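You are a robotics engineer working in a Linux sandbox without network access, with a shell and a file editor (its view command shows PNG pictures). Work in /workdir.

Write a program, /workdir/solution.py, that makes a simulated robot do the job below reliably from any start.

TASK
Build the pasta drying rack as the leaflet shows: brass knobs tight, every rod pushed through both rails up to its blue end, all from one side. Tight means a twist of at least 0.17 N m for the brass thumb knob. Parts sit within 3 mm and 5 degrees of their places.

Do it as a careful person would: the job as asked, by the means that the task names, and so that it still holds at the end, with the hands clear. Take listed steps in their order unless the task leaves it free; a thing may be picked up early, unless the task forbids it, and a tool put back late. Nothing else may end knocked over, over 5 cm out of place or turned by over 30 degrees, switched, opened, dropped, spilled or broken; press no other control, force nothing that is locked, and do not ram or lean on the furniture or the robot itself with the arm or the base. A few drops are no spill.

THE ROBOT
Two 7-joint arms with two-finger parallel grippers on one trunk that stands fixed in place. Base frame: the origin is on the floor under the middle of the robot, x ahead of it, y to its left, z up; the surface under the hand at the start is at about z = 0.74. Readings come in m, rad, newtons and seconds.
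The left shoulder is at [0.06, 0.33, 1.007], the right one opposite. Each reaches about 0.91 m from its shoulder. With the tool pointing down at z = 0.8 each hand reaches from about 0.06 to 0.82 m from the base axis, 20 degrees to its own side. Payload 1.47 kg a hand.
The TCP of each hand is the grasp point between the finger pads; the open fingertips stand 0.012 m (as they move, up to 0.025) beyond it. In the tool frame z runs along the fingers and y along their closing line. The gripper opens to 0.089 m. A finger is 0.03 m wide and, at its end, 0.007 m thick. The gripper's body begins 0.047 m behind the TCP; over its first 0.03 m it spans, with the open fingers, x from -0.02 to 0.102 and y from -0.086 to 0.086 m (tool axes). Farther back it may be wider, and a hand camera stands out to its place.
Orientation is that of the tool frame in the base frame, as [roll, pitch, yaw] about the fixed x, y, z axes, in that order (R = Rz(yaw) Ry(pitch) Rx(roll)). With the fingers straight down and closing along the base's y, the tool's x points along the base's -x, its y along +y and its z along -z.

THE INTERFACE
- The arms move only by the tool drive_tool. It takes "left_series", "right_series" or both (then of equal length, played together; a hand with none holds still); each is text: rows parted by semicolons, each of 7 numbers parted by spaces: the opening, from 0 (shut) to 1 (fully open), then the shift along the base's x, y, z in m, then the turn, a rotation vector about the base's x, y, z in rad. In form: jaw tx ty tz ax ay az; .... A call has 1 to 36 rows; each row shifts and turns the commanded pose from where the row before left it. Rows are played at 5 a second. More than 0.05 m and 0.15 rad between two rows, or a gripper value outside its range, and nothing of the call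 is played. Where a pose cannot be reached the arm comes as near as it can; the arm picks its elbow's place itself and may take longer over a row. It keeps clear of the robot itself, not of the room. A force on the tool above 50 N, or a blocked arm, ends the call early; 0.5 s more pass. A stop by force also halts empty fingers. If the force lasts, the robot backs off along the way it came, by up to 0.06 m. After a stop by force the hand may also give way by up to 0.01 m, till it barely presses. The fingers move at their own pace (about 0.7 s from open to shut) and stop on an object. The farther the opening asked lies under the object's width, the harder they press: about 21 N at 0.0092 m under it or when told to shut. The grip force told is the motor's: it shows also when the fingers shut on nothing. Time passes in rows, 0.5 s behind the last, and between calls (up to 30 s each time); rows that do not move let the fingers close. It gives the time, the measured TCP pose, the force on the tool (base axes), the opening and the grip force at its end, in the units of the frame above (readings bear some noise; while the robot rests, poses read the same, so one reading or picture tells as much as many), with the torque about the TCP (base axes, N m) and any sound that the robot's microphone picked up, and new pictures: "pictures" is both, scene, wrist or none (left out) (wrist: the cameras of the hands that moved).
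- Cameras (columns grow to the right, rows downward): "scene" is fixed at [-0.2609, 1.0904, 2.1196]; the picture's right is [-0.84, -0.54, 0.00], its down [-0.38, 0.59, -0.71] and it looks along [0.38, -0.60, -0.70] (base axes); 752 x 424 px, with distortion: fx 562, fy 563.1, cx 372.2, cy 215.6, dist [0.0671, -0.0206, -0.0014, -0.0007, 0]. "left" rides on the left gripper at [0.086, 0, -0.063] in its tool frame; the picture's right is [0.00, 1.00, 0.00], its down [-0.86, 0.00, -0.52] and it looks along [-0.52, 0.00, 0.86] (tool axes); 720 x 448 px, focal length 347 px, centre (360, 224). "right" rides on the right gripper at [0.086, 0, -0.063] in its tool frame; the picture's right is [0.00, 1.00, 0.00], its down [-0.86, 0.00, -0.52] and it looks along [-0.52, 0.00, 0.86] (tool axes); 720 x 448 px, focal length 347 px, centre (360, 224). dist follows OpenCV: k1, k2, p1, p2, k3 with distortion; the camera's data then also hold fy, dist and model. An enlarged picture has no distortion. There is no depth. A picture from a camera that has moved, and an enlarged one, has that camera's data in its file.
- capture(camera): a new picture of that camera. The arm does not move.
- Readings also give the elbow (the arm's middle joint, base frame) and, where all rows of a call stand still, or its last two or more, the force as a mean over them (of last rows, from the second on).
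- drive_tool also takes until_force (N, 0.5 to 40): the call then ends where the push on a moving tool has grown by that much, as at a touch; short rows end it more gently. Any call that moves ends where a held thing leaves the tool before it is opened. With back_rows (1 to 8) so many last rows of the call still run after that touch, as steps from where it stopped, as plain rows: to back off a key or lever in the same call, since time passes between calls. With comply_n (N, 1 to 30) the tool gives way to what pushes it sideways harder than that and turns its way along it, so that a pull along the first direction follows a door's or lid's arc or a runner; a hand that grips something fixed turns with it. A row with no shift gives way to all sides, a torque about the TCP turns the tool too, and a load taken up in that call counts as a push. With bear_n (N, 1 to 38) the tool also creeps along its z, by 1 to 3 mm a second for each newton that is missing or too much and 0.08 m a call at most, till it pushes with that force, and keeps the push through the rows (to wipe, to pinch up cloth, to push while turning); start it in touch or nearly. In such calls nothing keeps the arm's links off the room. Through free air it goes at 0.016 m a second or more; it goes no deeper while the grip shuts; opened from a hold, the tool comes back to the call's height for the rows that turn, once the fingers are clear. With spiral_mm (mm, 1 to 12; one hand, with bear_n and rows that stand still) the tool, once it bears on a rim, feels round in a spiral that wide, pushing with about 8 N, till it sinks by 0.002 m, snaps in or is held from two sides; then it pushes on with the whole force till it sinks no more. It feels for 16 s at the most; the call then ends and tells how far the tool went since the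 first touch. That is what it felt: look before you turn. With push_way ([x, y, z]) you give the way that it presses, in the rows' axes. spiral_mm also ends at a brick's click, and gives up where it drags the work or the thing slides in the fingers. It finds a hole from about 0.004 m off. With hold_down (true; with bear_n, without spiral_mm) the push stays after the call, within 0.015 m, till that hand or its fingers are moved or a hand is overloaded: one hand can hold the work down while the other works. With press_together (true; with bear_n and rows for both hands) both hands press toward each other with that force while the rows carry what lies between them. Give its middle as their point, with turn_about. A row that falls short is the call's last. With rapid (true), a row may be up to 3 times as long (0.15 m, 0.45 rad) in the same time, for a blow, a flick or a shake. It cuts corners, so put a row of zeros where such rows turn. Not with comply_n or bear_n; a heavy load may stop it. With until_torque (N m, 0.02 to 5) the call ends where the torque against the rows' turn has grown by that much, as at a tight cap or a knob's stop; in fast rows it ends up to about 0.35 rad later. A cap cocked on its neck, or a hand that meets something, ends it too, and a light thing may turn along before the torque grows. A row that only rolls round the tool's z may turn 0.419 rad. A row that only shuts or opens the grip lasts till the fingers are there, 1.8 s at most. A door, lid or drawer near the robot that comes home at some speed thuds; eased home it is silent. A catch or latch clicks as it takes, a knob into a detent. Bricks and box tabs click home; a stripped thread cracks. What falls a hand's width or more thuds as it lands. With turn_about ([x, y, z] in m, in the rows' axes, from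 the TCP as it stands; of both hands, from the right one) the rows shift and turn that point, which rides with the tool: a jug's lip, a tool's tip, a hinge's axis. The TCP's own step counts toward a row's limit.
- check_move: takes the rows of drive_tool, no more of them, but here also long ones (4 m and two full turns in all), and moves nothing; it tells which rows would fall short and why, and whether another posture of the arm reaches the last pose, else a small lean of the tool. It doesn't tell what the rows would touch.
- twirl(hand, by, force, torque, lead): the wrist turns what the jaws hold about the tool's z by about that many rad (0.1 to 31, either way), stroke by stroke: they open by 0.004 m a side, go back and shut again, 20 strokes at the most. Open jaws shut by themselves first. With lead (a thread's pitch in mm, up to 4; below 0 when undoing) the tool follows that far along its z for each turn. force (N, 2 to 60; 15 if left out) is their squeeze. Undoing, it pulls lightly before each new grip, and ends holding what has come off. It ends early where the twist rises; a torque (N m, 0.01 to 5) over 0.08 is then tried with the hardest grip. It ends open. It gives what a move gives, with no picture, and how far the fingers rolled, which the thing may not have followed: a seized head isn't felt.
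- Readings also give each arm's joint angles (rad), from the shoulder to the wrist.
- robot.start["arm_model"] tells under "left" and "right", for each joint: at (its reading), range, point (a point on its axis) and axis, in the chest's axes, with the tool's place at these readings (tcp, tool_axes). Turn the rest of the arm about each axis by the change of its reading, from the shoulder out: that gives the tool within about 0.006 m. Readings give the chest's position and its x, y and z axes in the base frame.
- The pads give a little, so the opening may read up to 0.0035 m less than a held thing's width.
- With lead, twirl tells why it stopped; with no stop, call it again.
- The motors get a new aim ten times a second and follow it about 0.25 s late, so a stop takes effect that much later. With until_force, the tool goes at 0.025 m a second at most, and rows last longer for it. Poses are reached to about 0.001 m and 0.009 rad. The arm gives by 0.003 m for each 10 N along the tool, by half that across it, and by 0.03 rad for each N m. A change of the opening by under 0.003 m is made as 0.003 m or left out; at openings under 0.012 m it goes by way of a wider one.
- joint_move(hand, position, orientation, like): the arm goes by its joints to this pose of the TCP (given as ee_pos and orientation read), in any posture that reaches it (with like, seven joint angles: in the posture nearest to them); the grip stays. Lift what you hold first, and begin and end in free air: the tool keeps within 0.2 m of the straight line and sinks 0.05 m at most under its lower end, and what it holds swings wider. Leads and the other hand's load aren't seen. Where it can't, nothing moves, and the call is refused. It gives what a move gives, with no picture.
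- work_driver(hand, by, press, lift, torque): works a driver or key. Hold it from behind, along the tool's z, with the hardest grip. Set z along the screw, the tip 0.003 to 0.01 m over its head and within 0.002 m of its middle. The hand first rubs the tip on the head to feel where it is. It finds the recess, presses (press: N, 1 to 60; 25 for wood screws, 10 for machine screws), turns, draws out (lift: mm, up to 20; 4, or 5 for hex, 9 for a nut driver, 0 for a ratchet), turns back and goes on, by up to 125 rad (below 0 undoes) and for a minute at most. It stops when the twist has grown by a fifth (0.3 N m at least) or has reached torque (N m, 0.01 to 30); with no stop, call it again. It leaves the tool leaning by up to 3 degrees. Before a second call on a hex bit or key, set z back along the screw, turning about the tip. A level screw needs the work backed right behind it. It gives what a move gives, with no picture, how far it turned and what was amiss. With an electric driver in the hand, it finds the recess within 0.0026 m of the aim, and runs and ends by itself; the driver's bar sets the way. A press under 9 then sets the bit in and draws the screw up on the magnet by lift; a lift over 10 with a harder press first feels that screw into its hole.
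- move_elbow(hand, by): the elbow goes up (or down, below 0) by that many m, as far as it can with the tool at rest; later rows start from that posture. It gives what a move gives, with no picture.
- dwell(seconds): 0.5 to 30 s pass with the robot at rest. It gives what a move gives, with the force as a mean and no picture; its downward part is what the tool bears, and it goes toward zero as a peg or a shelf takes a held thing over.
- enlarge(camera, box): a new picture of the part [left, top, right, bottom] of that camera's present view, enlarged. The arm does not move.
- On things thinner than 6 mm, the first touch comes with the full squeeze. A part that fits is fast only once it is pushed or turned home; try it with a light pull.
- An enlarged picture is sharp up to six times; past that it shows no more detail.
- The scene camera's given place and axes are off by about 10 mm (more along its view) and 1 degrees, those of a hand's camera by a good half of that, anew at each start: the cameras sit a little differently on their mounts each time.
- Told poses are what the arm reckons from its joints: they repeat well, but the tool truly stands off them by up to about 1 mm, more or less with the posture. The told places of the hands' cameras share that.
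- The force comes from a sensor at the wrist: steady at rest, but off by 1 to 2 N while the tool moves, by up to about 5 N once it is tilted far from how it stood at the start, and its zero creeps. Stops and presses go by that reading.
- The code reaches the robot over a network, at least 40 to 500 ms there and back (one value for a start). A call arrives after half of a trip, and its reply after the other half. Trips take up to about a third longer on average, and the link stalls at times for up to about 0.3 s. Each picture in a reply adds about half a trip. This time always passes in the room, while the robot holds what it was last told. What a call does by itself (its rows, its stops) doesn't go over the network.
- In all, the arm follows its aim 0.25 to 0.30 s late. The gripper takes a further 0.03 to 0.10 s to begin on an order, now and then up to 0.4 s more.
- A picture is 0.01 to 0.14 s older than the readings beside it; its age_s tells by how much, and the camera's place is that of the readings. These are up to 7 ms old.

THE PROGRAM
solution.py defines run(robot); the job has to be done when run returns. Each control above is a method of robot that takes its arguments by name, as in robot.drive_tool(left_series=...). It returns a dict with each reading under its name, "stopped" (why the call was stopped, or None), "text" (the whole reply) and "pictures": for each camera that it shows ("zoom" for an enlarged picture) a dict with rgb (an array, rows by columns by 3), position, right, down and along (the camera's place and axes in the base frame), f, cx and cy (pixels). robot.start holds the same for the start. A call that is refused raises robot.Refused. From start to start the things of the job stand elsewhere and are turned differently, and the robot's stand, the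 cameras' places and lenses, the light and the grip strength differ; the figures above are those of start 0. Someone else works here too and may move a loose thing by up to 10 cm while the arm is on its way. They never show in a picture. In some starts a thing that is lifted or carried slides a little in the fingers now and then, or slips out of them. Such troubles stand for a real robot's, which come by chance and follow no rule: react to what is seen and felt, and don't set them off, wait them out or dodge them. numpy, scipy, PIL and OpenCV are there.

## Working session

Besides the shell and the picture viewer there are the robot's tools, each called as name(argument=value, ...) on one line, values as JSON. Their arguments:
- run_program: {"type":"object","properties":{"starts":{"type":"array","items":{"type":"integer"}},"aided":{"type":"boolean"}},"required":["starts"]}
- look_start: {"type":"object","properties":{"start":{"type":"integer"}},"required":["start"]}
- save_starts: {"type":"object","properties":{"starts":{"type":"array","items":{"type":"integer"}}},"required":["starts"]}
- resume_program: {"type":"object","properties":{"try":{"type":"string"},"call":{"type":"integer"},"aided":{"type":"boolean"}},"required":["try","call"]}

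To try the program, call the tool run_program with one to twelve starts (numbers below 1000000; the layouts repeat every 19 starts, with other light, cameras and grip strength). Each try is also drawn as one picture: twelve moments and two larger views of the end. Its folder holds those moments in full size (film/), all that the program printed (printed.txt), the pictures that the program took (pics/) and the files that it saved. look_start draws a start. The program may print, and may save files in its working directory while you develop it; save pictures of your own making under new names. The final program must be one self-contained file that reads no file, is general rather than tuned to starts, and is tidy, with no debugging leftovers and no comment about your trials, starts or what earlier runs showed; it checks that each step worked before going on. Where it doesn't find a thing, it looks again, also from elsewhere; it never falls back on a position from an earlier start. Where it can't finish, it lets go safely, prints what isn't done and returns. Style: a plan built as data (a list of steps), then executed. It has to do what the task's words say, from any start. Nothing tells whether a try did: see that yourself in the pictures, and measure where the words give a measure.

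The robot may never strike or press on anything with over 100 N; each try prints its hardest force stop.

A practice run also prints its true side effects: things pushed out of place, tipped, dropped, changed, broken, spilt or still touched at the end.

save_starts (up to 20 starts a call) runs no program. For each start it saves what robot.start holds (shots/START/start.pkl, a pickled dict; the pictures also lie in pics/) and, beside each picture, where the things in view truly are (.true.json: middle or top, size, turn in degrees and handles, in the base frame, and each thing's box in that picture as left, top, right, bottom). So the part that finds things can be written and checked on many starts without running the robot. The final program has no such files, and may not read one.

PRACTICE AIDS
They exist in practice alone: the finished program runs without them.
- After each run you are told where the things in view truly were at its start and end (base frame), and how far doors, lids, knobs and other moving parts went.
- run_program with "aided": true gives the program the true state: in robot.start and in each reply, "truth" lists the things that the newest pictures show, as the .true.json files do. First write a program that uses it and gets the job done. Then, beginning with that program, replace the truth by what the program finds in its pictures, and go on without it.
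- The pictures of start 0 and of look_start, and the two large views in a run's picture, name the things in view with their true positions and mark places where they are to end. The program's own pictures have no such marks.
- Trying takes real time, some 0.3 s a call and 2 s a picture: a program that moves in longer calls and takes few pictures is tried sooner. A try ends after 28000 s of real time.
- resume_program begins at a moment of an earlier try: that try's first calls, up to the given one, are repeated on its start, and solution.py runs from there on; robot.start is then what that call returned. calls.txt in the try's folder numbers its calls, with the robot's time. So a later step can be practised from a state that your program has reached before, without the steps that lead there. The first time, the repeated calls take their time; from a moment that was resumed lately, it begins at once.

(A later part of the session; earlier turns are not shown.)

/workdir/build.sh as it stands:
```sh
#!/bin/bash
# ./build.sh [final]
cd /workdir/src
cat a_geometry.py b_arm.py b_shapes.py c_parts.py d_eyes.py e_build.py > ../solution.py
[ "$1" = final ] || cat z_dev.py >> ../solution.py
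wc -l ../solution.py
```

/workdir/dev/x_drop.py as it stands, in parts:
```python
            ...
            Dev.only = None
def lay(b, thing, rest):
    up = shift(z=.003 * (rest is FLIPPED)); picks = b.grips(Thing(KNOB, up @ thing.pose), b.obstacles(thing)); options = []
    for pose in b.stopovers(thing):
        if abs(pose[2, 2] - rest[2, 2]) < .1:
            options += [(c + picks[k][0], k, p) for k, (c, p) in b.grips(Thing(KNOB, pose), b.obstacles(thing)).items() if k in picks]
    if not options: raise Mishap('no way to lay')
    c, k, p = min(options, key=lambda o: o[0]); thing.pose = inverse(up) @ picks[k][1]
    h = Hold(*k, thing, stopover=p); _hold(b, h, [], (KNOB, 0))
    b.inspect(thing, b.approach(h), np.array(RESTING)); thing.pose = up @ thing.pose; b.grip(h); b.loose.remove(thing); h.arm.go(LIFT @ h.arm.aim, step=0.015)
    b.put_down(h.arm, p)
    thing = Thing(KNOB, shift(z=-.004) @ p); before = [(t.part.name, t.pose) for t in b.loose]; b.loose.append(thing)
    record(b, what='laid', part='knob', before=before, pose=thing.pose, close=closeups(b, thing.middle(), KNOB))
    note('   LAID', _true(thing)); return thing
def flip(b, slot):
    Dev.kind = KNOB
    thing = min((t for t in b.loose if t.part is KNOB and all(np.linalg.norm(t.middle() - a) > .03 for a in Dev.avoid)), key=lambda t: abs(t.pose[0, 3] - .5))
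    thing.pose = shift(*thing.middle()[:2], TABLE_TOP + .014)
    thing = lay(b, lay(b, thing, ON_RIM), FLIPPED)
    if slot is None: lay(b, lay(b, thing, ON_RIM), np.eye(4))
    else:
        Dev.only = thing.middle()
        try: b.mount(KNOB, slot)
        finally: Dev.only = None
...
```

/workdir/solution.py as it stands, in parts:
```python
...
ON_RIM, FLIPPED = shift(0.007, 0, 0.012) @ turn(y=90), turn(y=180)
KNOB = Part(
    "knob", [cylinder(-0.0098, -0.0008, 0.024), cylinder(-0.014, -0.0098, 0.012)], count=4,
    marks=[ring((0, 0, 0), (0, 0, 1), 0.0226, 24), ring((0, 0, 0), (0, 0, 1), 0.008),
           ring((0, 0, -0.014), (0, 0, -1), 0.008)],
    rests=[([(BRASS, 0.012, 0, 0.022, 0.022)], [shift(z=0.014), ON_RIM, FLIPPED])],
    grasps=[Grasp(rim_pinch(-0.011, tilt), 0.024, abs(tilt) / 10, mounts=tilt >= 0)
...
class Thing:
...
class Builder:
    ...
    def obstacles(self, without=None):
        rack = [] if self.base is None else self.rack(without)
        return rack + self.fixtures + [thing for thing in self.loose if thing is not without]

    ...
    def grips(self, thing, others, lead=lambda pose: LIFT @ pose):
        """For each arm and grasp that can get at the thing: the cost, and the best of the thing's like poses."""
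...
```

```bash
cd /workdir && python3 - <<'E'
s=open('dev/x_drop.py').read()
s=s.replace("def lay(b, thing, rest):","def lay(b, thing, rest, then=None):")
s=s.replace("""            options += [(c + picks[k][0], k, p) for k, (c, p) in b.grips(Thing(KNOB, pose), b.obstacles(thing)).items() if k in picks]
""","""            G = b.grips(Thing(KNOB, pose), b.obstacles(thing)); more = min((c for k, (c, p) in G.items() if then is None or k[1] is KNOB.grasps[then]), default=99)
            options += [(c + picks[k][0] + more, k, p) for k, (c, p) in G.items() if k in picks]
""")
s=s.replace("lay(b, lay(b, thing, ON_RIM), FLIPPED)","lay(b, lay(b, thing, ON_RIM, 15), FLIPPED)")
s=s.replace("lay(b, lay(b, thing, ON_RIM), np.eye(4))","lay(b, lay(b, thing, ON_RIM, 13), np.eye(4))")
open('dev/x_drop.py','w').write(s)
E
./build.sh; cat dev/x_drop.py >> solution.py
X=0.001 timeout 280 python3 dev/fake.py '=== (flip)|hold.*STOP|Trouble|LAID|Error|line |END|STRETCH|ROLL' 1 3 4 8 &
X=0 timeout 280 python3 dev/fake.py '=== (flip)|hold.*STOP|grasp (7|13)|Trouble|LAID|Error|line |END|STRETCH|ROLL' 2 5 6 > /tmp/o2.txt; wait; cat /tmp/o2.txt
```

```text
1459 ../solution.py
##### 1
=== flip None t 78.4 call 42
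   hold left [0.575 0.482 0.749] grasp 7 lean [-27. -48.] [-30.  18.] roll -47 87 stretch 0.36 0.61 STOPOVER [640.7  21.6 756.  -90.7 -52.4 -90.7]
   LAID -
   hold left [0.638 0.017 0.752] grasp 15 lean [ 22. -13.] [ 32. -56.] roll -90 37 stretch 0.59 0.26 STOPOVER [500.  281.  744.  173.9  46.6   0. ]
   LAID -
   hold left [0.5   0.281 0.745] grasp 15 lean [ 32. -56.] [ 22. -13.] roll 37 -90 stretch 0.26 0.59 STOPOVER [640.7  21.6 756.  -46.7  80.9  46.7]
   LAID -
   hold left [0.638 0.017 0.752] grasp 13 lean [-22.  13.] [ 32. -56.] roll 87 38 stretch 0.59 0.26 STOPOVER [500. 281. 758.   0.   0.  30.]
   LAID -
END t 444.8 calls 263
##### 3
=== flip None t 77.8 call 42
   hold right [0.511 0.407 0.749] grasp 7 lean [ 53. -14.] [-17. -30.] roll 17 99 stretch 0.63 0.59 STOPOVER [495.4 187.7 756.  -23.5 -87.8 -23.5]
   LAID -
   hold left [0.5   0.185 0.752] grasp 15 lean [13. 22.] [-17. -63.] roll -11 3 stretch 0.52 0.26 STOPOVER [ 500.   185.   744.  -178.5   23.5   -0. ]
   LAID -
   hold left [0.5   0.185 0.745] grasp 15 lean [-32. -56.] [22. 13.] roll -12 -40 stretch 0.26 0.49 STOPOVER [497.4 189.6 756.  -90.7  52.4  90.7]
   LAID -
   hold left [0.5   0.185 0.752] grasp 13 lean [-22. -12.] [-33. -56.] roll 137 -12 stretch 0.31 0.25 STOPOVER [500. 185. 758.   0.   0. -30.]
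   LAID -
END t 431.0 calls 261
##### 4
=== flip None t 90.4 call 49
   hold left [0.514 0.542 0.749] grasp 7 lean [-27. -48.] [-17. -30.] roll -56 149 stretch 0.36 0.22 STOPOVER [462.4 328.7 756.  -23.5 -87.8 -23.5]
   LAID -
   hold left [0.467 0.326 0.752] grasp 15 lean [13. 22.] [-46. -46.] roll -28 -46 stretch 0.45 0.25 STOPOVER [ 467.   326.   744.  -166.3   68.9   -0. ]
   LAID -
   hold right [0.467 0.326 0.745] grasp 12 lean [ 39. -22.] [ 39. -23.] roll 2 -101 stretch 0.54 0.38 STOPOVER [ 502.7 -452.4  756.   -46.7   80.9   46.7]
   LAID -
   hold right [ 0.5   -0.457  0.752] grasp 13 lean [-22.  13.] [ 17. -63.] roll 75 32 stretch 0.42 0.26 STOPOVER [ 500. -457.  758.    0.    0.   15.]
   LAID -
END t 463.4 calls 276
##### 8
=== flip None t 94.2 call 50
   hold right [0.448 0.319 0.749] grasp 7 lean [ 53. -14.] [35. -0.] roll 16 -91 stretch 0.52 0.32 STOPOVER [ 428.  -306.3  756.    69.3  -69.3   69.3]
   LAID -
   hold right [ 0.428 -0.301  0.752] grasp 15 lean [-25.   0.] [ 32. -56.] roll 82 -24 stretch 0.32 0.5 STOPOVER [497.  260.  744.  173.9  46.6   0. ]
   LAID -
   hold right [0.497 0.26  0.745] grasp 15 lean [ 32. -56.] [-13.  22.] roll -24 24 stretch 0.51 0.41 STOPOVER [ 423.4 -303.6  756.   110.4   29.6 -110.4]
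   LAID -
PRINT Trouble no way to lay
END t 437.2 calls 259
##### 2
=== flip (-1, 1) t 204.6 call 124
   hold left [0.431 0.319 0.749] grasp 7 lean [-48. -27.] [-35.  -0.] roll -60 94 stretch 0.26 0.41 STOPOVER [533.  286.3 756.  -69.3 -69.3 -69.3]
   LAID -
   hold left [0.533 0.281 0.752] grasp 15 lean [25. -0.] [ 17. -63.] roll -82 21 stretch 0.43 0.26 STOPOVER [533.  281.  744.  178.5  23.5   0. ]
   LAID -
   hold left [0.533 0.281 0.745] grasp 12 lean [  0. -45.] [  0. -45.] roll 6 -116 stretch 0.26 0.57 STOPOVER [ 391.3 -301.   756.     0.    90.     0. ]
   hold right [ 0.386 -0.301  0.752] grasp 13 lean [ 0. 25.] [  8. -65.] roll -5 -41 stretch 0.37 0.27
END t 613.8 calls 373
##### 5
=== flip (-1, 1) t 206.4 call 124
   hold left [0.453 0.418 0.749] grasp 7 lean [ 48. -28.] [-35.  -0.] roll 49 94 stretch 0.25 0.38 STOPOVER [500.  286.3 756.  -69.3 -69.3 -69.3]
   LAID -
   hold left [0.5   0.281 0.752] grasp 15 lean [25. -0.] [ 32. -56.] roll -81 37 stretch 0.4 0.26 STOPOVER [500.  281.  744.  173.9  46.6   0. ]
   LAID -
   hold left [0.5   0.281 0.745] grasp 12 lean [ 22. -39.] [-45.   0.] roll 37 93 stretch 0.26 0.39 STOPOVER [500.  275.7 756.   69.3  69.3 -69.3]
   hold left [0.5   0.281 0.752] grasp 13 lean [25. -0.] [ -3. -65.] roll -82 41 stretch 0.39 0.23
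END t 611.0 calls 369
##### 6
=== flip (1, -1) t 206.4 call 124
   hold right [0.34  0.258 0.749] grasp 7 lean [ 48. -28.] [35. -0.] roll -5 -78 stretch 0.42 0.43 STOPOVER [ 500.  -411.3  756.    69.3  -69.3   69.3]
   LAID -
   hold right [ 0.5   -0.406  0.752] grasp 15 lean [-25.   0.] [ 32. -56.] roll 97 41 stretch 0.37 0.27 STOPOVER [ 500.  -406.   744.   173.9   46.6    0. ]
   LAID -
   hold left [ 0.5   -0.406  0.745] grasp 12 lean [-39. -22.] [-45.   0.] roll -1 82 stretch 0.63 0.43 STOPOVER [500.  359.7 756.   69.3  69.3 -69.3]
   hold left [0.5   0.365 0.752] grasp 13 lean [25. -0.] [  8. -65.] roll -93 40 stretch 0.37 0.45
END t 616.2 calls 375
```

```bash
cd /workdir && tail -3 solution.py && wc -l solution.py && cp -r src /tmp/src_017
```

```text
    return _mount(b, part, slot)
_m.__name__ = 'mount'; Builder.mount = _m
PLAN = PLAN[:7] + [('x', experiment), PLAN[-1]]
1567 solution.py
```

run_program(starts=[57,58,59,60,61,62,63,64,65,66,67,70], aided=true)

```text
start 57: the program ran to its end; ended at 759 s after 317 calls; force stops 0; side effects: none; picture: runs/017_start57/film.png
truly, at the start (base frame, m): pasta rack base middle [0.504, -0.007, 0.754], turned -104.0 degrees; rack leg middle [0.408, 0.395, 0.836], turned -90.0 degrees; rack leg middle [0.468, 0.395, 0.836], turned -90.0 degrees; rack leg middle [0.528, 0.395, 0.836], turned -90.0 degrees; rack leg middle [0.588, 0.395, 0.836], turned -90.0 degrees; rack rail middle [0.487, 0.182, 0.753], turned -87.0 degrees; rack rail middle [0.532, 0.248, 0.753], turned -87.0 degrees; drying rod middle [0.344, -0.287, 0.759], turned 180.0 degrees; drying rod middle [0.386, -0.287, 0.759], turned 180.0 degrees; drying rod middle [0.426, -0.287, 0.759], turned 0.0 degrees;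 drying rod middle [0.47, -0.287, 0.759], turned 180.0 degrees; drying rod middle [0.51, -0.287, 0.759], turned 0.0 degrees; drying rod middle [0.554, -0.287, 0.759], turned 180.0 degrees; drying rod middle [0.596, -0.287, 0.759], turned 180.0 degrees; brass thumb knob middle [0.416, 0.459, 0.747], turned -19.0 degrees; brass thumb knob middle [0.348, 0.365, 0.747], turned -41.0 degrees
truly, at the end (base frame, m):

start 58: the program ran to its end; ended at 711 s after 270 calls; force stops 0; side effects: pasta leg3 is still touched; picture: runs/017_start58/film.png
truly, at the start (base frame, m): pasta rack base middle [0.437, -0.077, 0.754], turned -84.0 degrees; rack leg middle [0.408, 0.345, 0.836], turned -90.0 degrees; rack leg middle [0.468, 0.345, 0.836], turned -90.0 degrees; rack leg middle [0.528, 0.345, 0.836], turned -90.0 degrees; rack leg middle [0.588, 0.345, 0.836], turned -90.0 degrees; rack rail middle [0.446, 0.11, 0.753], turned -92.0 degrees; rack rail middle [0.422, 0.171, 0.753], turned -81.0 degrees; drying rod middle [0.344, -0.337, 0.759], turned 180.0 degrees; drying rod middle [0.386, -0.337, 0.759], turned 180.0 degrees; drying rod middle [0.426, -0.337, 0.759], turned 0.0 degrees; drying rod middle [0.47, -0.337, 0.759], turned 180.0 degrees; drying rod middle [0.51, -0.337, 0.759], turned 0.0 degrees; drying rod middle [0.554, -0.337, 0.759], turned 180.0 degrees; drying rod middle [0.596, -0.337, 0.759], turned 180.0 degrees; brass thumb knob middle [0.595, 0.442, 0.747], turned 177.0 degrees; brass thumb knob middle [0.378, 0.265, 0.747], turned 23.0 degrees
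truly, at the end (base frame, m): pasta rack base middle [0.437, -0.077, 0.754], turned -84.0 degrees; rack leg middle [0.555, 0.021, 0.84], turned -84.0 degrees; rack leg middle [0.574, -0.147, 0.84], turned -174.0 degrees; rack leg middle [0.528, 0.345, 0.836], turned -89.0 degrees; rack leg middle [0.213, 0.048, 0.747], turned -180.0 degrees; rack rail middle [0.421, 0.072, 0.749], turned -172.0 degrees; rack rail middle [0.44, -0.096, 0.781], turned -83.0 degrees; drying rod middle [0.344, -0.337, 0.759], turned 180.0 degrees; drying rod middle [0.386, -0.337, 0.759], turned 180.0 degrees; drying rod middle [0.426, -0.337, 0.759], turned 0.0 degrees; drying rod middle [0.47, -0.337, 0.759], turned 180.0 degrees; drying rod middle [0.51, -0.337, 0.759], turned 0.0 degrees; drying rod middle [0.554, -0.337, 0.759], turned 180.0 degrees; drying rod middle [0.596, -0.337, 0.759], turned 180.0 degrees; brass thumb knob middle [0.595, 0.442, 0.747], turned 177.0 degrees; brass thumb knob middle [0.378, 0.265, 0.747], turned 23.0 degrees

start 59: the program ran to its end; ended at 906 s after 385 calls; force stops 0; side effects: none; picture: runs/017_start59/film.png
truly, at the start (base frame, m): pasta rack base middle [0.532, -0.046, 0.754], turned -83.0 degrees; rack leg middle [0.508, 0.345, 0.836], turned -90.0 degrees; rack leg middle [0.568, 0.345, 0.836], turned -90.0 degrees; rack leg middle [0.628, 0.345, 0.836], turned -90.0 degrees; rack leg middle [0.688, 0.345, 0.836], turned -90.0 degrees; rack rail middle [0.593, 0.136, 0.753], turned -81.0 degrees; rack rail middle [0.539, 0.213, 0.753], turned -95.0 degrees; drying rod middle [0.444, -0.337, 0.759], turned 180.0 degrees; drying rod middle [0.486, -0.337, 0.759], turned 180.0 degrees; drying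 rod middle [0.526, -0.337, 0.759], turned 0.0 degrees; drying rod middle [0.57, -0.337, 0.759], turned 180.0 degrees; drying rod middle [0.61, -0.337, 0.759], turned 0.0 degrees; drying rod middle [0.654, -0.337, 0.759], turned 180.0 degrees; drying rod middle [0.696, -0.337, 0.759], turned 180.0 degrees; brass thumb knob middle [0.431, 0.319, 0.747], turned -153.0 degrees; brass thumb knob middle [0.806, 0.309, 0.747], turned -89.0 degrees
truly, at the end (base frame, m): pasta rack base middle [0.532, -0.046, 0.754], turned -83.0 degrees; rack leg middle [0.669, -0.115, 0.84], turned -83.0 degrees; rack leg middle [0.649, 0.054, 0.84], turned -83.0 degrees; rack leg middle [0.415, -0.145, 0.84], turned -173.0 degrees; rack leg middle [0.395, 0.024, 0.84], turned -173.0 degrees; rack rail middle [0.522, 0.04, 0.906], turned -83.0 degrees; rack rail middle [0.542, -0.129, 0.906], turned -83.0 degrees; drying rod middle [0.625, -0.275, 0.763], turned -10.0 degrees; drying rod middle [0.582, -0.263, 0.771], turned 86.0 degrees; drying rod middle [0.487, -0.264, 0.763], turned -33.0 degrees; drying rod middle [0.568, -0.337, 0.759], turned 0.0 degrees; drying rod middle [0.61, -0.338, 0.759], turned 0.0 degrees; drying rod middle [0.653, -0.337, 0.759], turned 179.0 degrees; drying rod middle [0.563, -0.038, 0.905], turned -173.0 degrees; brass thumb knob middle [0.447, 0.288, 0.747], turned -149.0 degrees; brass thumb knob middle [0.441, 0.076, 0.747], turned 77.0 degrees

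start 60: the program ran to its end; ended at 683 s after 266 calls; force stops 1, the hardest at 86 N; side effects: pasta rail0 on the floor; picture: runs/017_start60/film.png
truly, at the start (base frame, m): pasta rack base middle [0.569, 0.012, 0.754], turned -92.0 degrees; rack leg middle [0.508, 0.445, 0.836], turned -90.0 degrees; rack leg middle [0.568, 0.445, 0.836], turned -90.0 degrees; rack leg middle [0.628, 0.445, 0.836], turned -90.0 degrees; rack leg middle [0.688, 0.445, 0.836], turned -90.0 degrees; rack rail middle [0.386, 0.021, 0.753], turned 179.0 degrees; rack rail middle [0.533, 0.318, 0.753], turned -89.0 degrees; drying rod middle [0.444, -0.237, 0.759], turned 180.0 degrees; drying rod middle [0.486, -0.237, 0.759], turned 180.0 degrees; drying rod middle [0.526, -0.237, 0.759], turned 0.0 degrees; drying rod middle [0.57, -0.237, 0.759], turned 180.0 degrees; drying rod middle [0.61, -0.237, 0.759], turned 0.0 degrees; drying rod middle [0.654, -0.237, 0.759], turned 180.0 degrees; drying rod middle [0.696, -0.237, 0.759], turned 180.0 degrees; brass thumb knob middle [0.711, 0.346, 0.747], turned 137.0 degrees; brass thumb knob middle [0.531, 0.367, 0.747], turned 70.0 degrees
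truly, at the end (base frame, m): pasta rack base middle [0.569, 0.012, 0.754], turned -92.0 degrees; rack leg middle [0.695, -0.076, 0.84], turned -91.0 degrees; rack leg middle [0.603, 0.568, 0.755], turned 69.0 degrees; rack leg middle [0.458, -0.094, 0.777], turned -4.0 degrees; rack rail middle [0.245, 0.085, 0.048], turned -166.0 degrees; rack rail middle [0.529, 0.364, 0.749], turned 1.0 degrees; drying rod middle [0.444, -0.237, 0.759], turned 180.0 degrees; drying rod middle [0.485, -0.238, 0.759], turned -180.0 degrees; drying rod middle [0.526, -0.237, 0.759], turned 0.0 degrees; drying rod middle [0.57, -0.237, 0.759], turned 180.0 degrees; drying rod middle [0.61, -0.237, 0.759], turned 0.0 degrees; drying rod middle [0.654, -0.237, 0.759], turned 180.0 degrees; drying rod middle [0.696, -0.237, 0.759], turned 180.0 degrees; brass thumb knob middle [0.711, 0.346, 0.747], turned 137.0 degrees; brass thumb knob middle [0.481, 0.248, 0.747], turned 126.0 degrees; brass thumb knob middle [0.571, 0.498, 0.747], turned 4.0 degrees

start 61: the program ran to its end; ended at 684 s after 273 calls; force stops 0; side effects: none; picture: runs/017_start61/film.png
truly, at the start (base frame, m): pasta rack base middle [0.599, 0.02, 0.754], turned -95.0 degrees; rack leg middle [0.508, 0.395, 0.836], turned -90.0 degrees; rack leg middle [0.568, 0.395, 0.836], turned -90.0 degrees; rack leg middle [0.628, 0.395, 0.836], turned -90.0 degrees; rack leg middle [0.688, 0.395, 0.836], turned -90.0 degrees; rack rail middle [0.563, 0.187, 0.753], turned -90.0 degrees; rack rail middle [0.649, 0.273, 0.753], turned -89.0 degrees; drying rod middle [0.444, -0.287, 0.759], turned 180.0 degrees; drying rod middle [0.486, -0.287, 0.759], turned 180.0 degrees; drying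 rod middle [0.526, -0.287, 0.759], turned 0.0 degrees; drying rod middle [0.57, -0.287, 0.759], turned 180.0 degrees; drying rod middle [0.61, -0.287, 0.759], turned 0.0 degrees; drying rod middle [0.654, -0.287, 0.759], turned 180.0 degrees; drying rod middle [0.696, -0.287, 0.759], turned 180.0 degrees; brass thumb knob middle [0.542, 0.34, 0.747], turned -50.0 degrees; brass thumb knob middle [0.534, 0.502, 0.747], turned -139.0 degrees
truly, at the end (base frame, m): pasta rack base middle [0.557, 0.022, 0.754], turned -94.0 degrees; rack leg middle [0.678, -0.073, 0.84], turned -94.0 degrees; rack leg middle [0.691, 0.1, 0.84], turned -94.0 degrees; rack leg middle [0.449, -0.037, 0.777], turned -91.0 degrees; rack leg middle [0.435, 0.119, 0.84], turned -94.0 degrees; rack rail middle [0.606, 0.061, 0.777], turned -106.0 degrees; rack rail middle [0.555, 0.084, 0.794], turned 85.0 degrees; drying rod middle [0.444, -0.287, 0.759], turned 180.0 degrees; drying rod middle [0.486, -0.287, 0.759], turned 180.0 degrees; drying rod middle [0.526, -0.287, 0.759], turned 0.0 degrees; drying rod middle [0.57, -0.287, 0.759], turned 180.0 degrees; drying rod middle [0.61, -0.287, 0.759], turned 0.0 degrees; drying rod middle [0.654, -0.287, 0.759], turned 180.0 degrees; drying rod middle [0.696, -0.287, 0.759], turned 180.0 degrees; brass thumb knob middle [0.542, 0.34, 0.747], turned -50.0 degrees; brass thumb knob middle [0.425, -0.116, 0.747], turned 81.0 degrees

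start 62: the program ran to its end; ended at 905 s after 399 calls; force stops 0; side effects: none; picture: runs/017_start62/film.png
truly, at the start (base frame, m): pasta rack base middle [0.508, -0.057, 0.754], turned -93.0 degrees; rack leg middle [0.408, 0.345, 0.836], turned -90.0 degrees; rack leg middle [0.468, 0.345, 0.836], turned -90.0 degrees; rack leg middle [0.528, 0.345, 0.836], turned -90.0 degrees; rack leg middle [0.588, 0.345, 0.836], turned -90.0 degrees; rack rail middle [0.483, 0.116, 0.753], turned -93.0 degrees; rack rail middle [0.507, 0.17, 0.753], turned -86.0 degrees; drying rod middle [0.344, -0.337, 0.759], turned 180.0 degrees; drying rod middle [0.386, -0.337, 0.759], turned 180.0 degrees; drying rod middle [0.426, -0.337, 0.759], turned 0.0 degrees; drying rod middle [0.47, -0.337, 0.759], turned 180.0 degrees; drying rod middle [0.51, -0.337, 0.759], turned 0.0 degrees; drying rod middle [0.554, -0.337, 0.759], turned 180.0 degrees; drying rod middle [0.596, -0.337, 0.759], turned 180.0 degrees; brass thumb knob middle [0.453, 0.418, 0.747], turned 9.0 degrees; brass thumb knob middle [0.288, 0.379, 0.747], turned 109.0 degrees
truly, at the end (base frame, m): pasta rack base middle [0.508, -0.057, 0.754], turned -93.0 degrees; rack leg middle [0.641, 0.021, 0.84], turned -93.0 degrees; rack leg middle [0.376, -0.135, 0.84], turned 177.0 degrees; rack leg middle [0.632, -0.149, 0.84], turned -93.0 degrees; rack leg middle [0.386, 0.034, 0.84], turned -93.0 degrees; rack rail middle [0.514, 0.028, 0.906], turned -93.0 degrees; rack rail middle [0.504, -0.141, 0.906], turned -93.0 degrees; drying rod middle [0.591, -0.298, 0.761], turned 170.0 degrees; drying rod middle [0.553, -0.284, 0.758], turned -180.0 degrees; drying rod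 middle [0.494, -0.293, 0.766], turned -168.0 degrees; drying rod middle [0.47, -0.338, 0.759], turned -180.0 degrees; drying rod middle [0.51, -0.337, 0.759], turned 0.0 degrees; drying rod middle [0.567, -0.295, 0.764], turned 172.0 degrees; drying rod middle [0.573, -0.057, 0.905], turned 177.0 degrees; brass thumb knob middle [0.499, 0.251, 0.747], turned 75.0 degrees; brass thumb knob middle [0.288, 0.379, 0.747], turned 109.0 degrees

start 63: the program ran to its end; ended at 1085 s after 465 calls; force stops 0; side effects: none; picture: runs/017_start63/film.png
truly, at the start (base frame, m): pasta rack base middle [0.496, 0.035, 0.754], turned -83.0 degrees; rack leg middle [0.458, 0.445, 0.836], turned -90.0 degrees; rack leg middle [0.518, 0.445, 0.836], turned -90.0 degrees; rack leg middle [0.578, 0.445, 0.836], turned -90.0 degrees; rack leg middle [0.638, 0.445, 0.836], turned -90.0 degrees; rack rail middle [0.55, 0.254, 0.753], turned -88.0 degrees; rack rail middle [0.523, 0.295, 0.753], turned -90.0 degrees; drying rod middle [0.394, -0.237, 0.759], turned 180.0 degrees; drying rod middle [0.436, -0.237, 0.759], turned 180.0 degrees; drying rod middle [0.476, -0.237, 0.759], turned 0.0 degrees; drying rod middle [0.52, -0.237, 0.759], turned 180.0 degrees; drying rod middle [0.56, -0.237, 0.759], turned 0.0 degrees; drying rod middle [0.604, -0.237, 0.759], turned 180.0 degrees; drying rod middle [0.646, -0.237, 0.759], turned 180.0 degrees; brass thumb knob middle [0.341, 0.321, 0.747], turned -36.0 degrees; brass thumb knob middle [0.792, 0.291, 0.747], turned 1.0 degrees
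truly, at the end (base frame, m):

start 64: the program ran to its end; ended at 1032 s after 382 calls; force stops 0; side effects: none; picture: runs/017_start64/film.png
truly, at the start (base frame, m): pasta rack base middle [0.534, 0.036, 0.754], turned -95.0 degrees; rack leg middle [0.508, 0.395, 0.836], turned -90.0 degrees; rack leg middle [0.568, 0.395, 0.836], turned -90.0 degrees; rack leg middle [0.628, 0.395, 0.836], turned -90.0 degrees; rack leg middle [0.688, 0.395, 0.836], turned -90.0 degrees; rack rail middle [0.568, 0.195, 0.753], turned -87.0 degrees; rack rail middle [0.576, 0.236, 0.753], turned -91.0 degrees; drying rod middle [0.444, -0.287, 0.759], turned 180.0 degrees; drying rod middle [0.486, -0.287, 0.759], turned 180.0 degrees; drying rod middle [0.526, -0.287, 0.759], turned 0.0 degrees; drying rod middle [0.57, -0.287, 0.759], turned 180.0 degrees; drying rod middle [0.61, -0.287, 0.759], turned 0.0 degrees; drying rod middle [0.654, -0.287, 0.759], turned 180.0 degrees; drying rod middle [0.696, -0.287, 0.759], turned 180.0 degrees; brass thumb knob middle [0.448, 0.388, 0.747], turned 110.0 degrees; brass thumb knob middle [0.565, 0.445, 0.747], turned -101.0 degrees
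truly, at the end (base frame, m): pasta rack base middle [0.534, 0.036, 0.754], turned -95.0 degrees; rack leg middle [0.653, -0.061, 0.84], turned -95.0 degrees; rack leg middle [0.669, 0.108, 0.84], turned -95.0 degrees; rack leg middle [0.414, 0.133, 0.84], turned -95.0 degrees; rack rail middle [0.526, -0.048, 0.906], turned -95.0 degrees; rack rail middle [0.543, 0.121, 0.906], turned -95.0 degrees; drying rod middle [0.438, -0.231, 0.761], turned -22.0 degrees; drying rod middle [0.525, -0.192, 0.757], turned -172.0 degrees; drying rod middle [0.567, 0.037, 0.905], turned 174.0 degrees; drying rod middle [0.492, -0.188, 0.761], turned -143.0 degrees; drying rod middle [0.61, -0.287, 0.759], turned 0.0 degrees; drying rod middle [0.654, -0.287, 0.759], turned 180.0 degrees; drying rod middle [0.696, -0.287, 0.759], turned 180.0 degrees; brass thumb knob middle [0.464, 0.386, 0.751], turned 95.0 degrees; brass thumb knob middle [0.565, 0.445, 0.747], turned -101.0 degrees; brass thumb knob middle [0.512, -0.451, 0.747], turned -138.0 degrees

start 65: the program ran to its end; ended at 702 s after 276 calls; force stops 0; side effects: pasta leg2 on the floor; picture: runs/017_start65/film.png
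truly, at the start (base frame, m): pasta rack base middle [0.627, -0.106, 0.754], turned -97.0 degrees; rack leg middle [0.558, 0.295, 0.836], turned -90.0 degrees; rack leg middle [0.618, 0.295, 0.836], turned -90.0 degrees; rack leg middle [0.678, 0.295, 0.836], turned -90.0 degrees; rack leg middle [0.738, 0.295, 0.836], turned -90.0 degrees; rack rail middle [0.562, 0.066, 0.753], turned -95.0 degrees; rack rail middle [0.572, 0.172, 0.753], turned -72.0 degrees; drying rod middle [0.494, -0.387, 0.759], turned 180.0 degrees; drying rod middle [0.536, -0.387, 0.759], turned 180.0 degrees; drying rod middle [0.576, -0.387, 0.759], turned 0.0 degrees; drying rod middle [0.62, -0.387, 0.759], turned 180.0 degrees; drying rod middle [0.66, -0.387, 0.759], turned 0.0 degrees; drying rod middle [0.704, -0.387, 0.759], turned 180.0 degrees; drying rod middle [0.746, -0.387, 0.759], turned 180.0 degrees; brass thumb knob middle [0.851, 0.277, 0.747], turned -64.0 degrees; brass thumb knob middle [0.448, 0.319, 0.747], turned -94.0 degrees
truly, at the end (base frame, m): pasta rack base middle [0.524, -0.105, 0.754], turned -97.0 degrees; rack leg middle [0.453, -0.189, 0.777], turned 7.0 degrees; rack leg middle [0.654, -0.126, 0.777], turned 53.0 degrees; rack leg middle [0.375, -0.099, 0.009], turned 17.0 degrees; rack leg middle [0.738, 0.295, 0.836], turned -90.0 degrees; rack rail middle [0.514, -0.193, 0.797], turned -100.0 degrees; rack rail middle [0.547, 0.037, 0.749], turned -6.0 degrees; drying rod middle [0.494, -0.387, 0.759], turned 180.0 degrees; drying rod middle [0.536, -0.387, 0.759], turned 180.0 degrees; drying rod middle [0.576, -0.387, 0.759], turned 0.0 degrees; drying rod middle [0.62, -0.387, 0.759], turned 180.0 degrees; drying rod middle [0.66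, -0.387, 0.759], turned 0.0 degrees; drying rod middle [0.704, -0.387, 0.759], turned 180.0 degrees; drying rod middle [0.746, -0.387, 0.759], turned 180.0 degrees; brass thumb knob middle [0.851, 0.277, 0.747], turned -64.0 degrees; brass thumb knob middle [0.448, 0.319, 0.747], turned -94.0 degrees

start 66: the program ran to its end; ended at 742 s after 280 calls; force stops 0; side effects: none; picture: runs/017_start66/film.png
truly, at the start (base frame, m): pasta rack base middle [0.531, -0.054, 0.754], turned -75.0 degrees; rack leg middle [0.458, 0.345, 0.836], turned -90.0 degrees; rack leg middle [0.518, 0.345, 0.836], turned -90.0 degrees; rack leg middle [0.578, 0.345, 0.836], turned -90.0 degrees; rack leg middle [0.638, 0.345, 0.836], turned -90.0 degrees; rack rail middle [0.592, 0.138, 0.753], turned -97.0 degrees; rack rail middle [0.56, 0.213, 0.753], turned -81.0 degrees; drying rod middle [0.394, -0.337, 0.759], turned 180.0 degrees; drying rod middle [0.436, -0.337, 0.759], turned 180.0 degrees; drying rod middle [0.476, -0.337, 0.759], turned 0.0 degrees; drying rod middle [0.52, -0.337, 0.759], turned 180.0 degrees; drying rod middle [0.56, -0.337, 0.759], turned 0.0 degrees; drying rod middle [0.604, -0.337, 0.759], turned 180.0 degrees; drying rod middle [0.646, -0.337, 0.759], turned 180.0 degrees; brass thumb knob middle [0.347, 0.427, 0.747], turned 60.0 degrees; brass thumb knob middle [0.487, 0.286, 0.747], turned -10.0 degrees
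truly, at the end (base frame, m): pasta rack base middle [0.531, -0.054, 0.754], turned -75.0 degrees; rack leg middle [0.677, -0.102, 0.84], turned -165.0 degrees; rack leg middle [0.632, 0.062, 0.84], turned -74.0 degrees; rack leg middle [0.43, -0.17, 0.84], turned -164.0 degrees; rack leg middle [0.385, -0.006, 0.84], turned -165.0 degrees; rack rail middle [0.595, 0.163, 0.749], turned -94.0 degrees; rack rail middle [0.555, -0.116, 0.781], turned -74.0 degrees; drying rod middle [0.394, -0.337, 0.759], turned 180.0 degrees; drying rod middle [0.436, -0.337, 0.759], turned 180.0 degrees; drying rod middle [0.476, -0.337, 0.759], turned 0.0 degrees; drying rod middle [0.52, -0.337, 0.759], turned 180.0 degrees; drying rod middle [0.56, -0.337, 0.759], turned 0.0 degrees; drying rod middle [0.604, -0.337, 0.759], turned 180.0 degrees; drying rod middle [0.646, -0.337, 0.759], turned 180.0 degrees; brass thumb knob middle [0.347, 0.427, 0.747], turned 60.0 degrees; brass thumb knob middle [0.433, 0.08, 0.747], turned 138.0 degrees

start 67: the program ran to its end; ended at 1061 s after 446 calls; force stops 2, the hardest at 54 N; side effects: pasta knob0 on the floor; picture: runs/017_start67/film.png
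truly, at the start (base frame, m): pasta rack base middle [0.574, -0.033, 0.754], turned -96.0 degrees; rack leg middle [0.508, 0.345, 0.836], turned -90.0 degrees; rack leg middle [0.568, 0.345, 0.836], turned -90.0 degrees; rack leg middle [0.628, 0.345, 0.836], turned -90.0 degrees; rack leg middle [0.688, 0.345, 0.836], turned -90.0 degrees; rack rail middle [0.589, 0.141, 0.753], turned -82.0 degrees; rack rail middle [0.627, 0.226, 0.753], turned -82.0 degrees; drying rod middle [0.444, -0.337, 0.759], turned 180.0 degrees; drying rod middle [0.486, -0.337, 0.759], turned 180.0 degrees; drying rod middle [0.526, -0.337, 0.759], turned 0.0 degrees; drying rod middle [0.57, -0.337, 0.759], turned 180.0 degrees; drying rod middle [0.61, -0.337, 0.759], turned 0.0 degrees; drying rod middle [0.654, -0.337, 0.759], turned 180.0 degrees; drying rod middle [0.696, -0.337, 0.759], turned 180.0 degrees; brass thumb knob middle [0.424, 0.274, 0.747], turned 82.0 degrees; brass thumb knob middle [0.463, 0.418, 0.747], turned 147.0 degrees
truly, at the end (base frame, m): pasta rack base middle [0.532, -0.032, 0.754], turned -96.0 degrees; rack leg middle [0.65, -0.129, 0.84], turned -96.0 degrees; rack leg middle [0.668, 0.039, 0.84], turned -96.0 degrees; rack leg middle [0.395, -0.103, 0.84], turned 174.0 degrees; rack leg middle [0.413, 0.066, 0.84], turned -96.0 degrees; rack rail middle [0.523, -0.116, 0.906], turned -96.0 degrees; rack rail middle [0.541, 0.054, 0.906], turned -96.0 degrees; drying rod middle [0.54, -0.303, 0.765], turned 5.0 degrees; drying rod middle [0.564, -0.031, 0.905], turned -6.0 degrees; drying rod middle [0.526, -0.337, 0.759], turned 0.0 degrees; drying rod middle [0.627, -0.045, 0.905], turned 174.0 degrees; drying rod middle [0.595, -0.043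, 0.905], turned -6.0 degrees; drying rod middle [0.684, -0.336, 0.764], turned 178.0 degrees; drying rod middle [0.696, -0.337, 0.759], turned -180.0 degrees; brass thumb knob middle [0.483, 0.257, 0.747], turned -95.0 degrees; brass thumb knob middle [0.606, 0.508, 0.749], turned 79.0 degrees

start 70: the program ran to its end; ended at 689 s after 256 calls; force stops 0; side effects: pasta leg3 is still touched; picture: runs/017_start70/film.png
truly, at the start (base frame, m): pasta rack base middle [0.611, 0.009, 0.754], turned -95.0 degrees; rack leg middle [0.508, 0.395, 0.836], turned -90.0 degrees; rack leg middle [0.568, 0.395, 0.836], turned -90.0 degrees; rack leg middle [0.628, 0.395, 0.836], turned -90.0 degrees; rack leg middle [0.688, 0.395, 0.836], turned -90.0 degrees; rack rail middle [0.745, 0.18, 0.753], turned -92.0 degrees; rack rail middle [0.651, 0.269, 0.753], turned 70.0 degrees; drying rod middle [0.444, -0.287, 0.759], turned 180.0 degrees; drying rod middle [0.486, -0.287, 0.759], turned 180.0 degrees; drying rod middle [0.526, -0.287, 0.759], turned 0.0 degrees; drying rod middle [0.57, -0.287, 0.759], turned 180.0 degrees; drying rod middle [0.61, -0.287, 0.759], turned 0.0 degrees; drying rod middle [0.654, -0.287, 0.759], turned 180.0 degrees; drying rod middle [0.696, -0.287, 0.759], turned 180.0 degrees; brass thumb knob middle [0.451, 0.25, 0.747], turned 101.0 degrees; brass thumb knob middle [0.462, 0.192, 0.747], turned 149.0 degrees
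truly, at the end (base frame, m): pasta rack base middle [0.546, 0.009, 0.754], turned -94.0 degrees; rack leg middle [0.68, 0.084, 0.84], turned -94.0 degrees; rack leg middle [0.451, 0.028, 0.777], turned 143.0 degrees; rack leg middle [0.104, 0.023, 0.149], turned 16.0 degrees; rack rail middle [0.748, 0.204, 0.749], turned -93.0 degrees; rack rail middle [0.584, 0.055, 0.784], turned 175.0 degrees; drying rod middle [0.444, -0.287, 0.759], turned 180.0 degrees; drying rod middle [0.486, -0.287, 0.759], turned 180.0 degrees; drying rod middle [0.526, -0.287, 0.759], turned 0.0 degrees; drying rod middle [0.57, -0.287, 0.759], turned 180.0 degrees; drying rod middle [0.61, -0.287, 0.759], turned 0.0 degrees; drying rod middle [0.654, -0.287, 0.759], turned 180.0 degrees; brass thumb knob middle [0.451, 0.25, 0.747], turned 101.0 degrees; brass thumb knob middle [0.439, 0.359, 0.747], turned -107.0 degrees; brass thumb knob middle [0.561, 0.479, 0.747], turned 86.0 degrees
```

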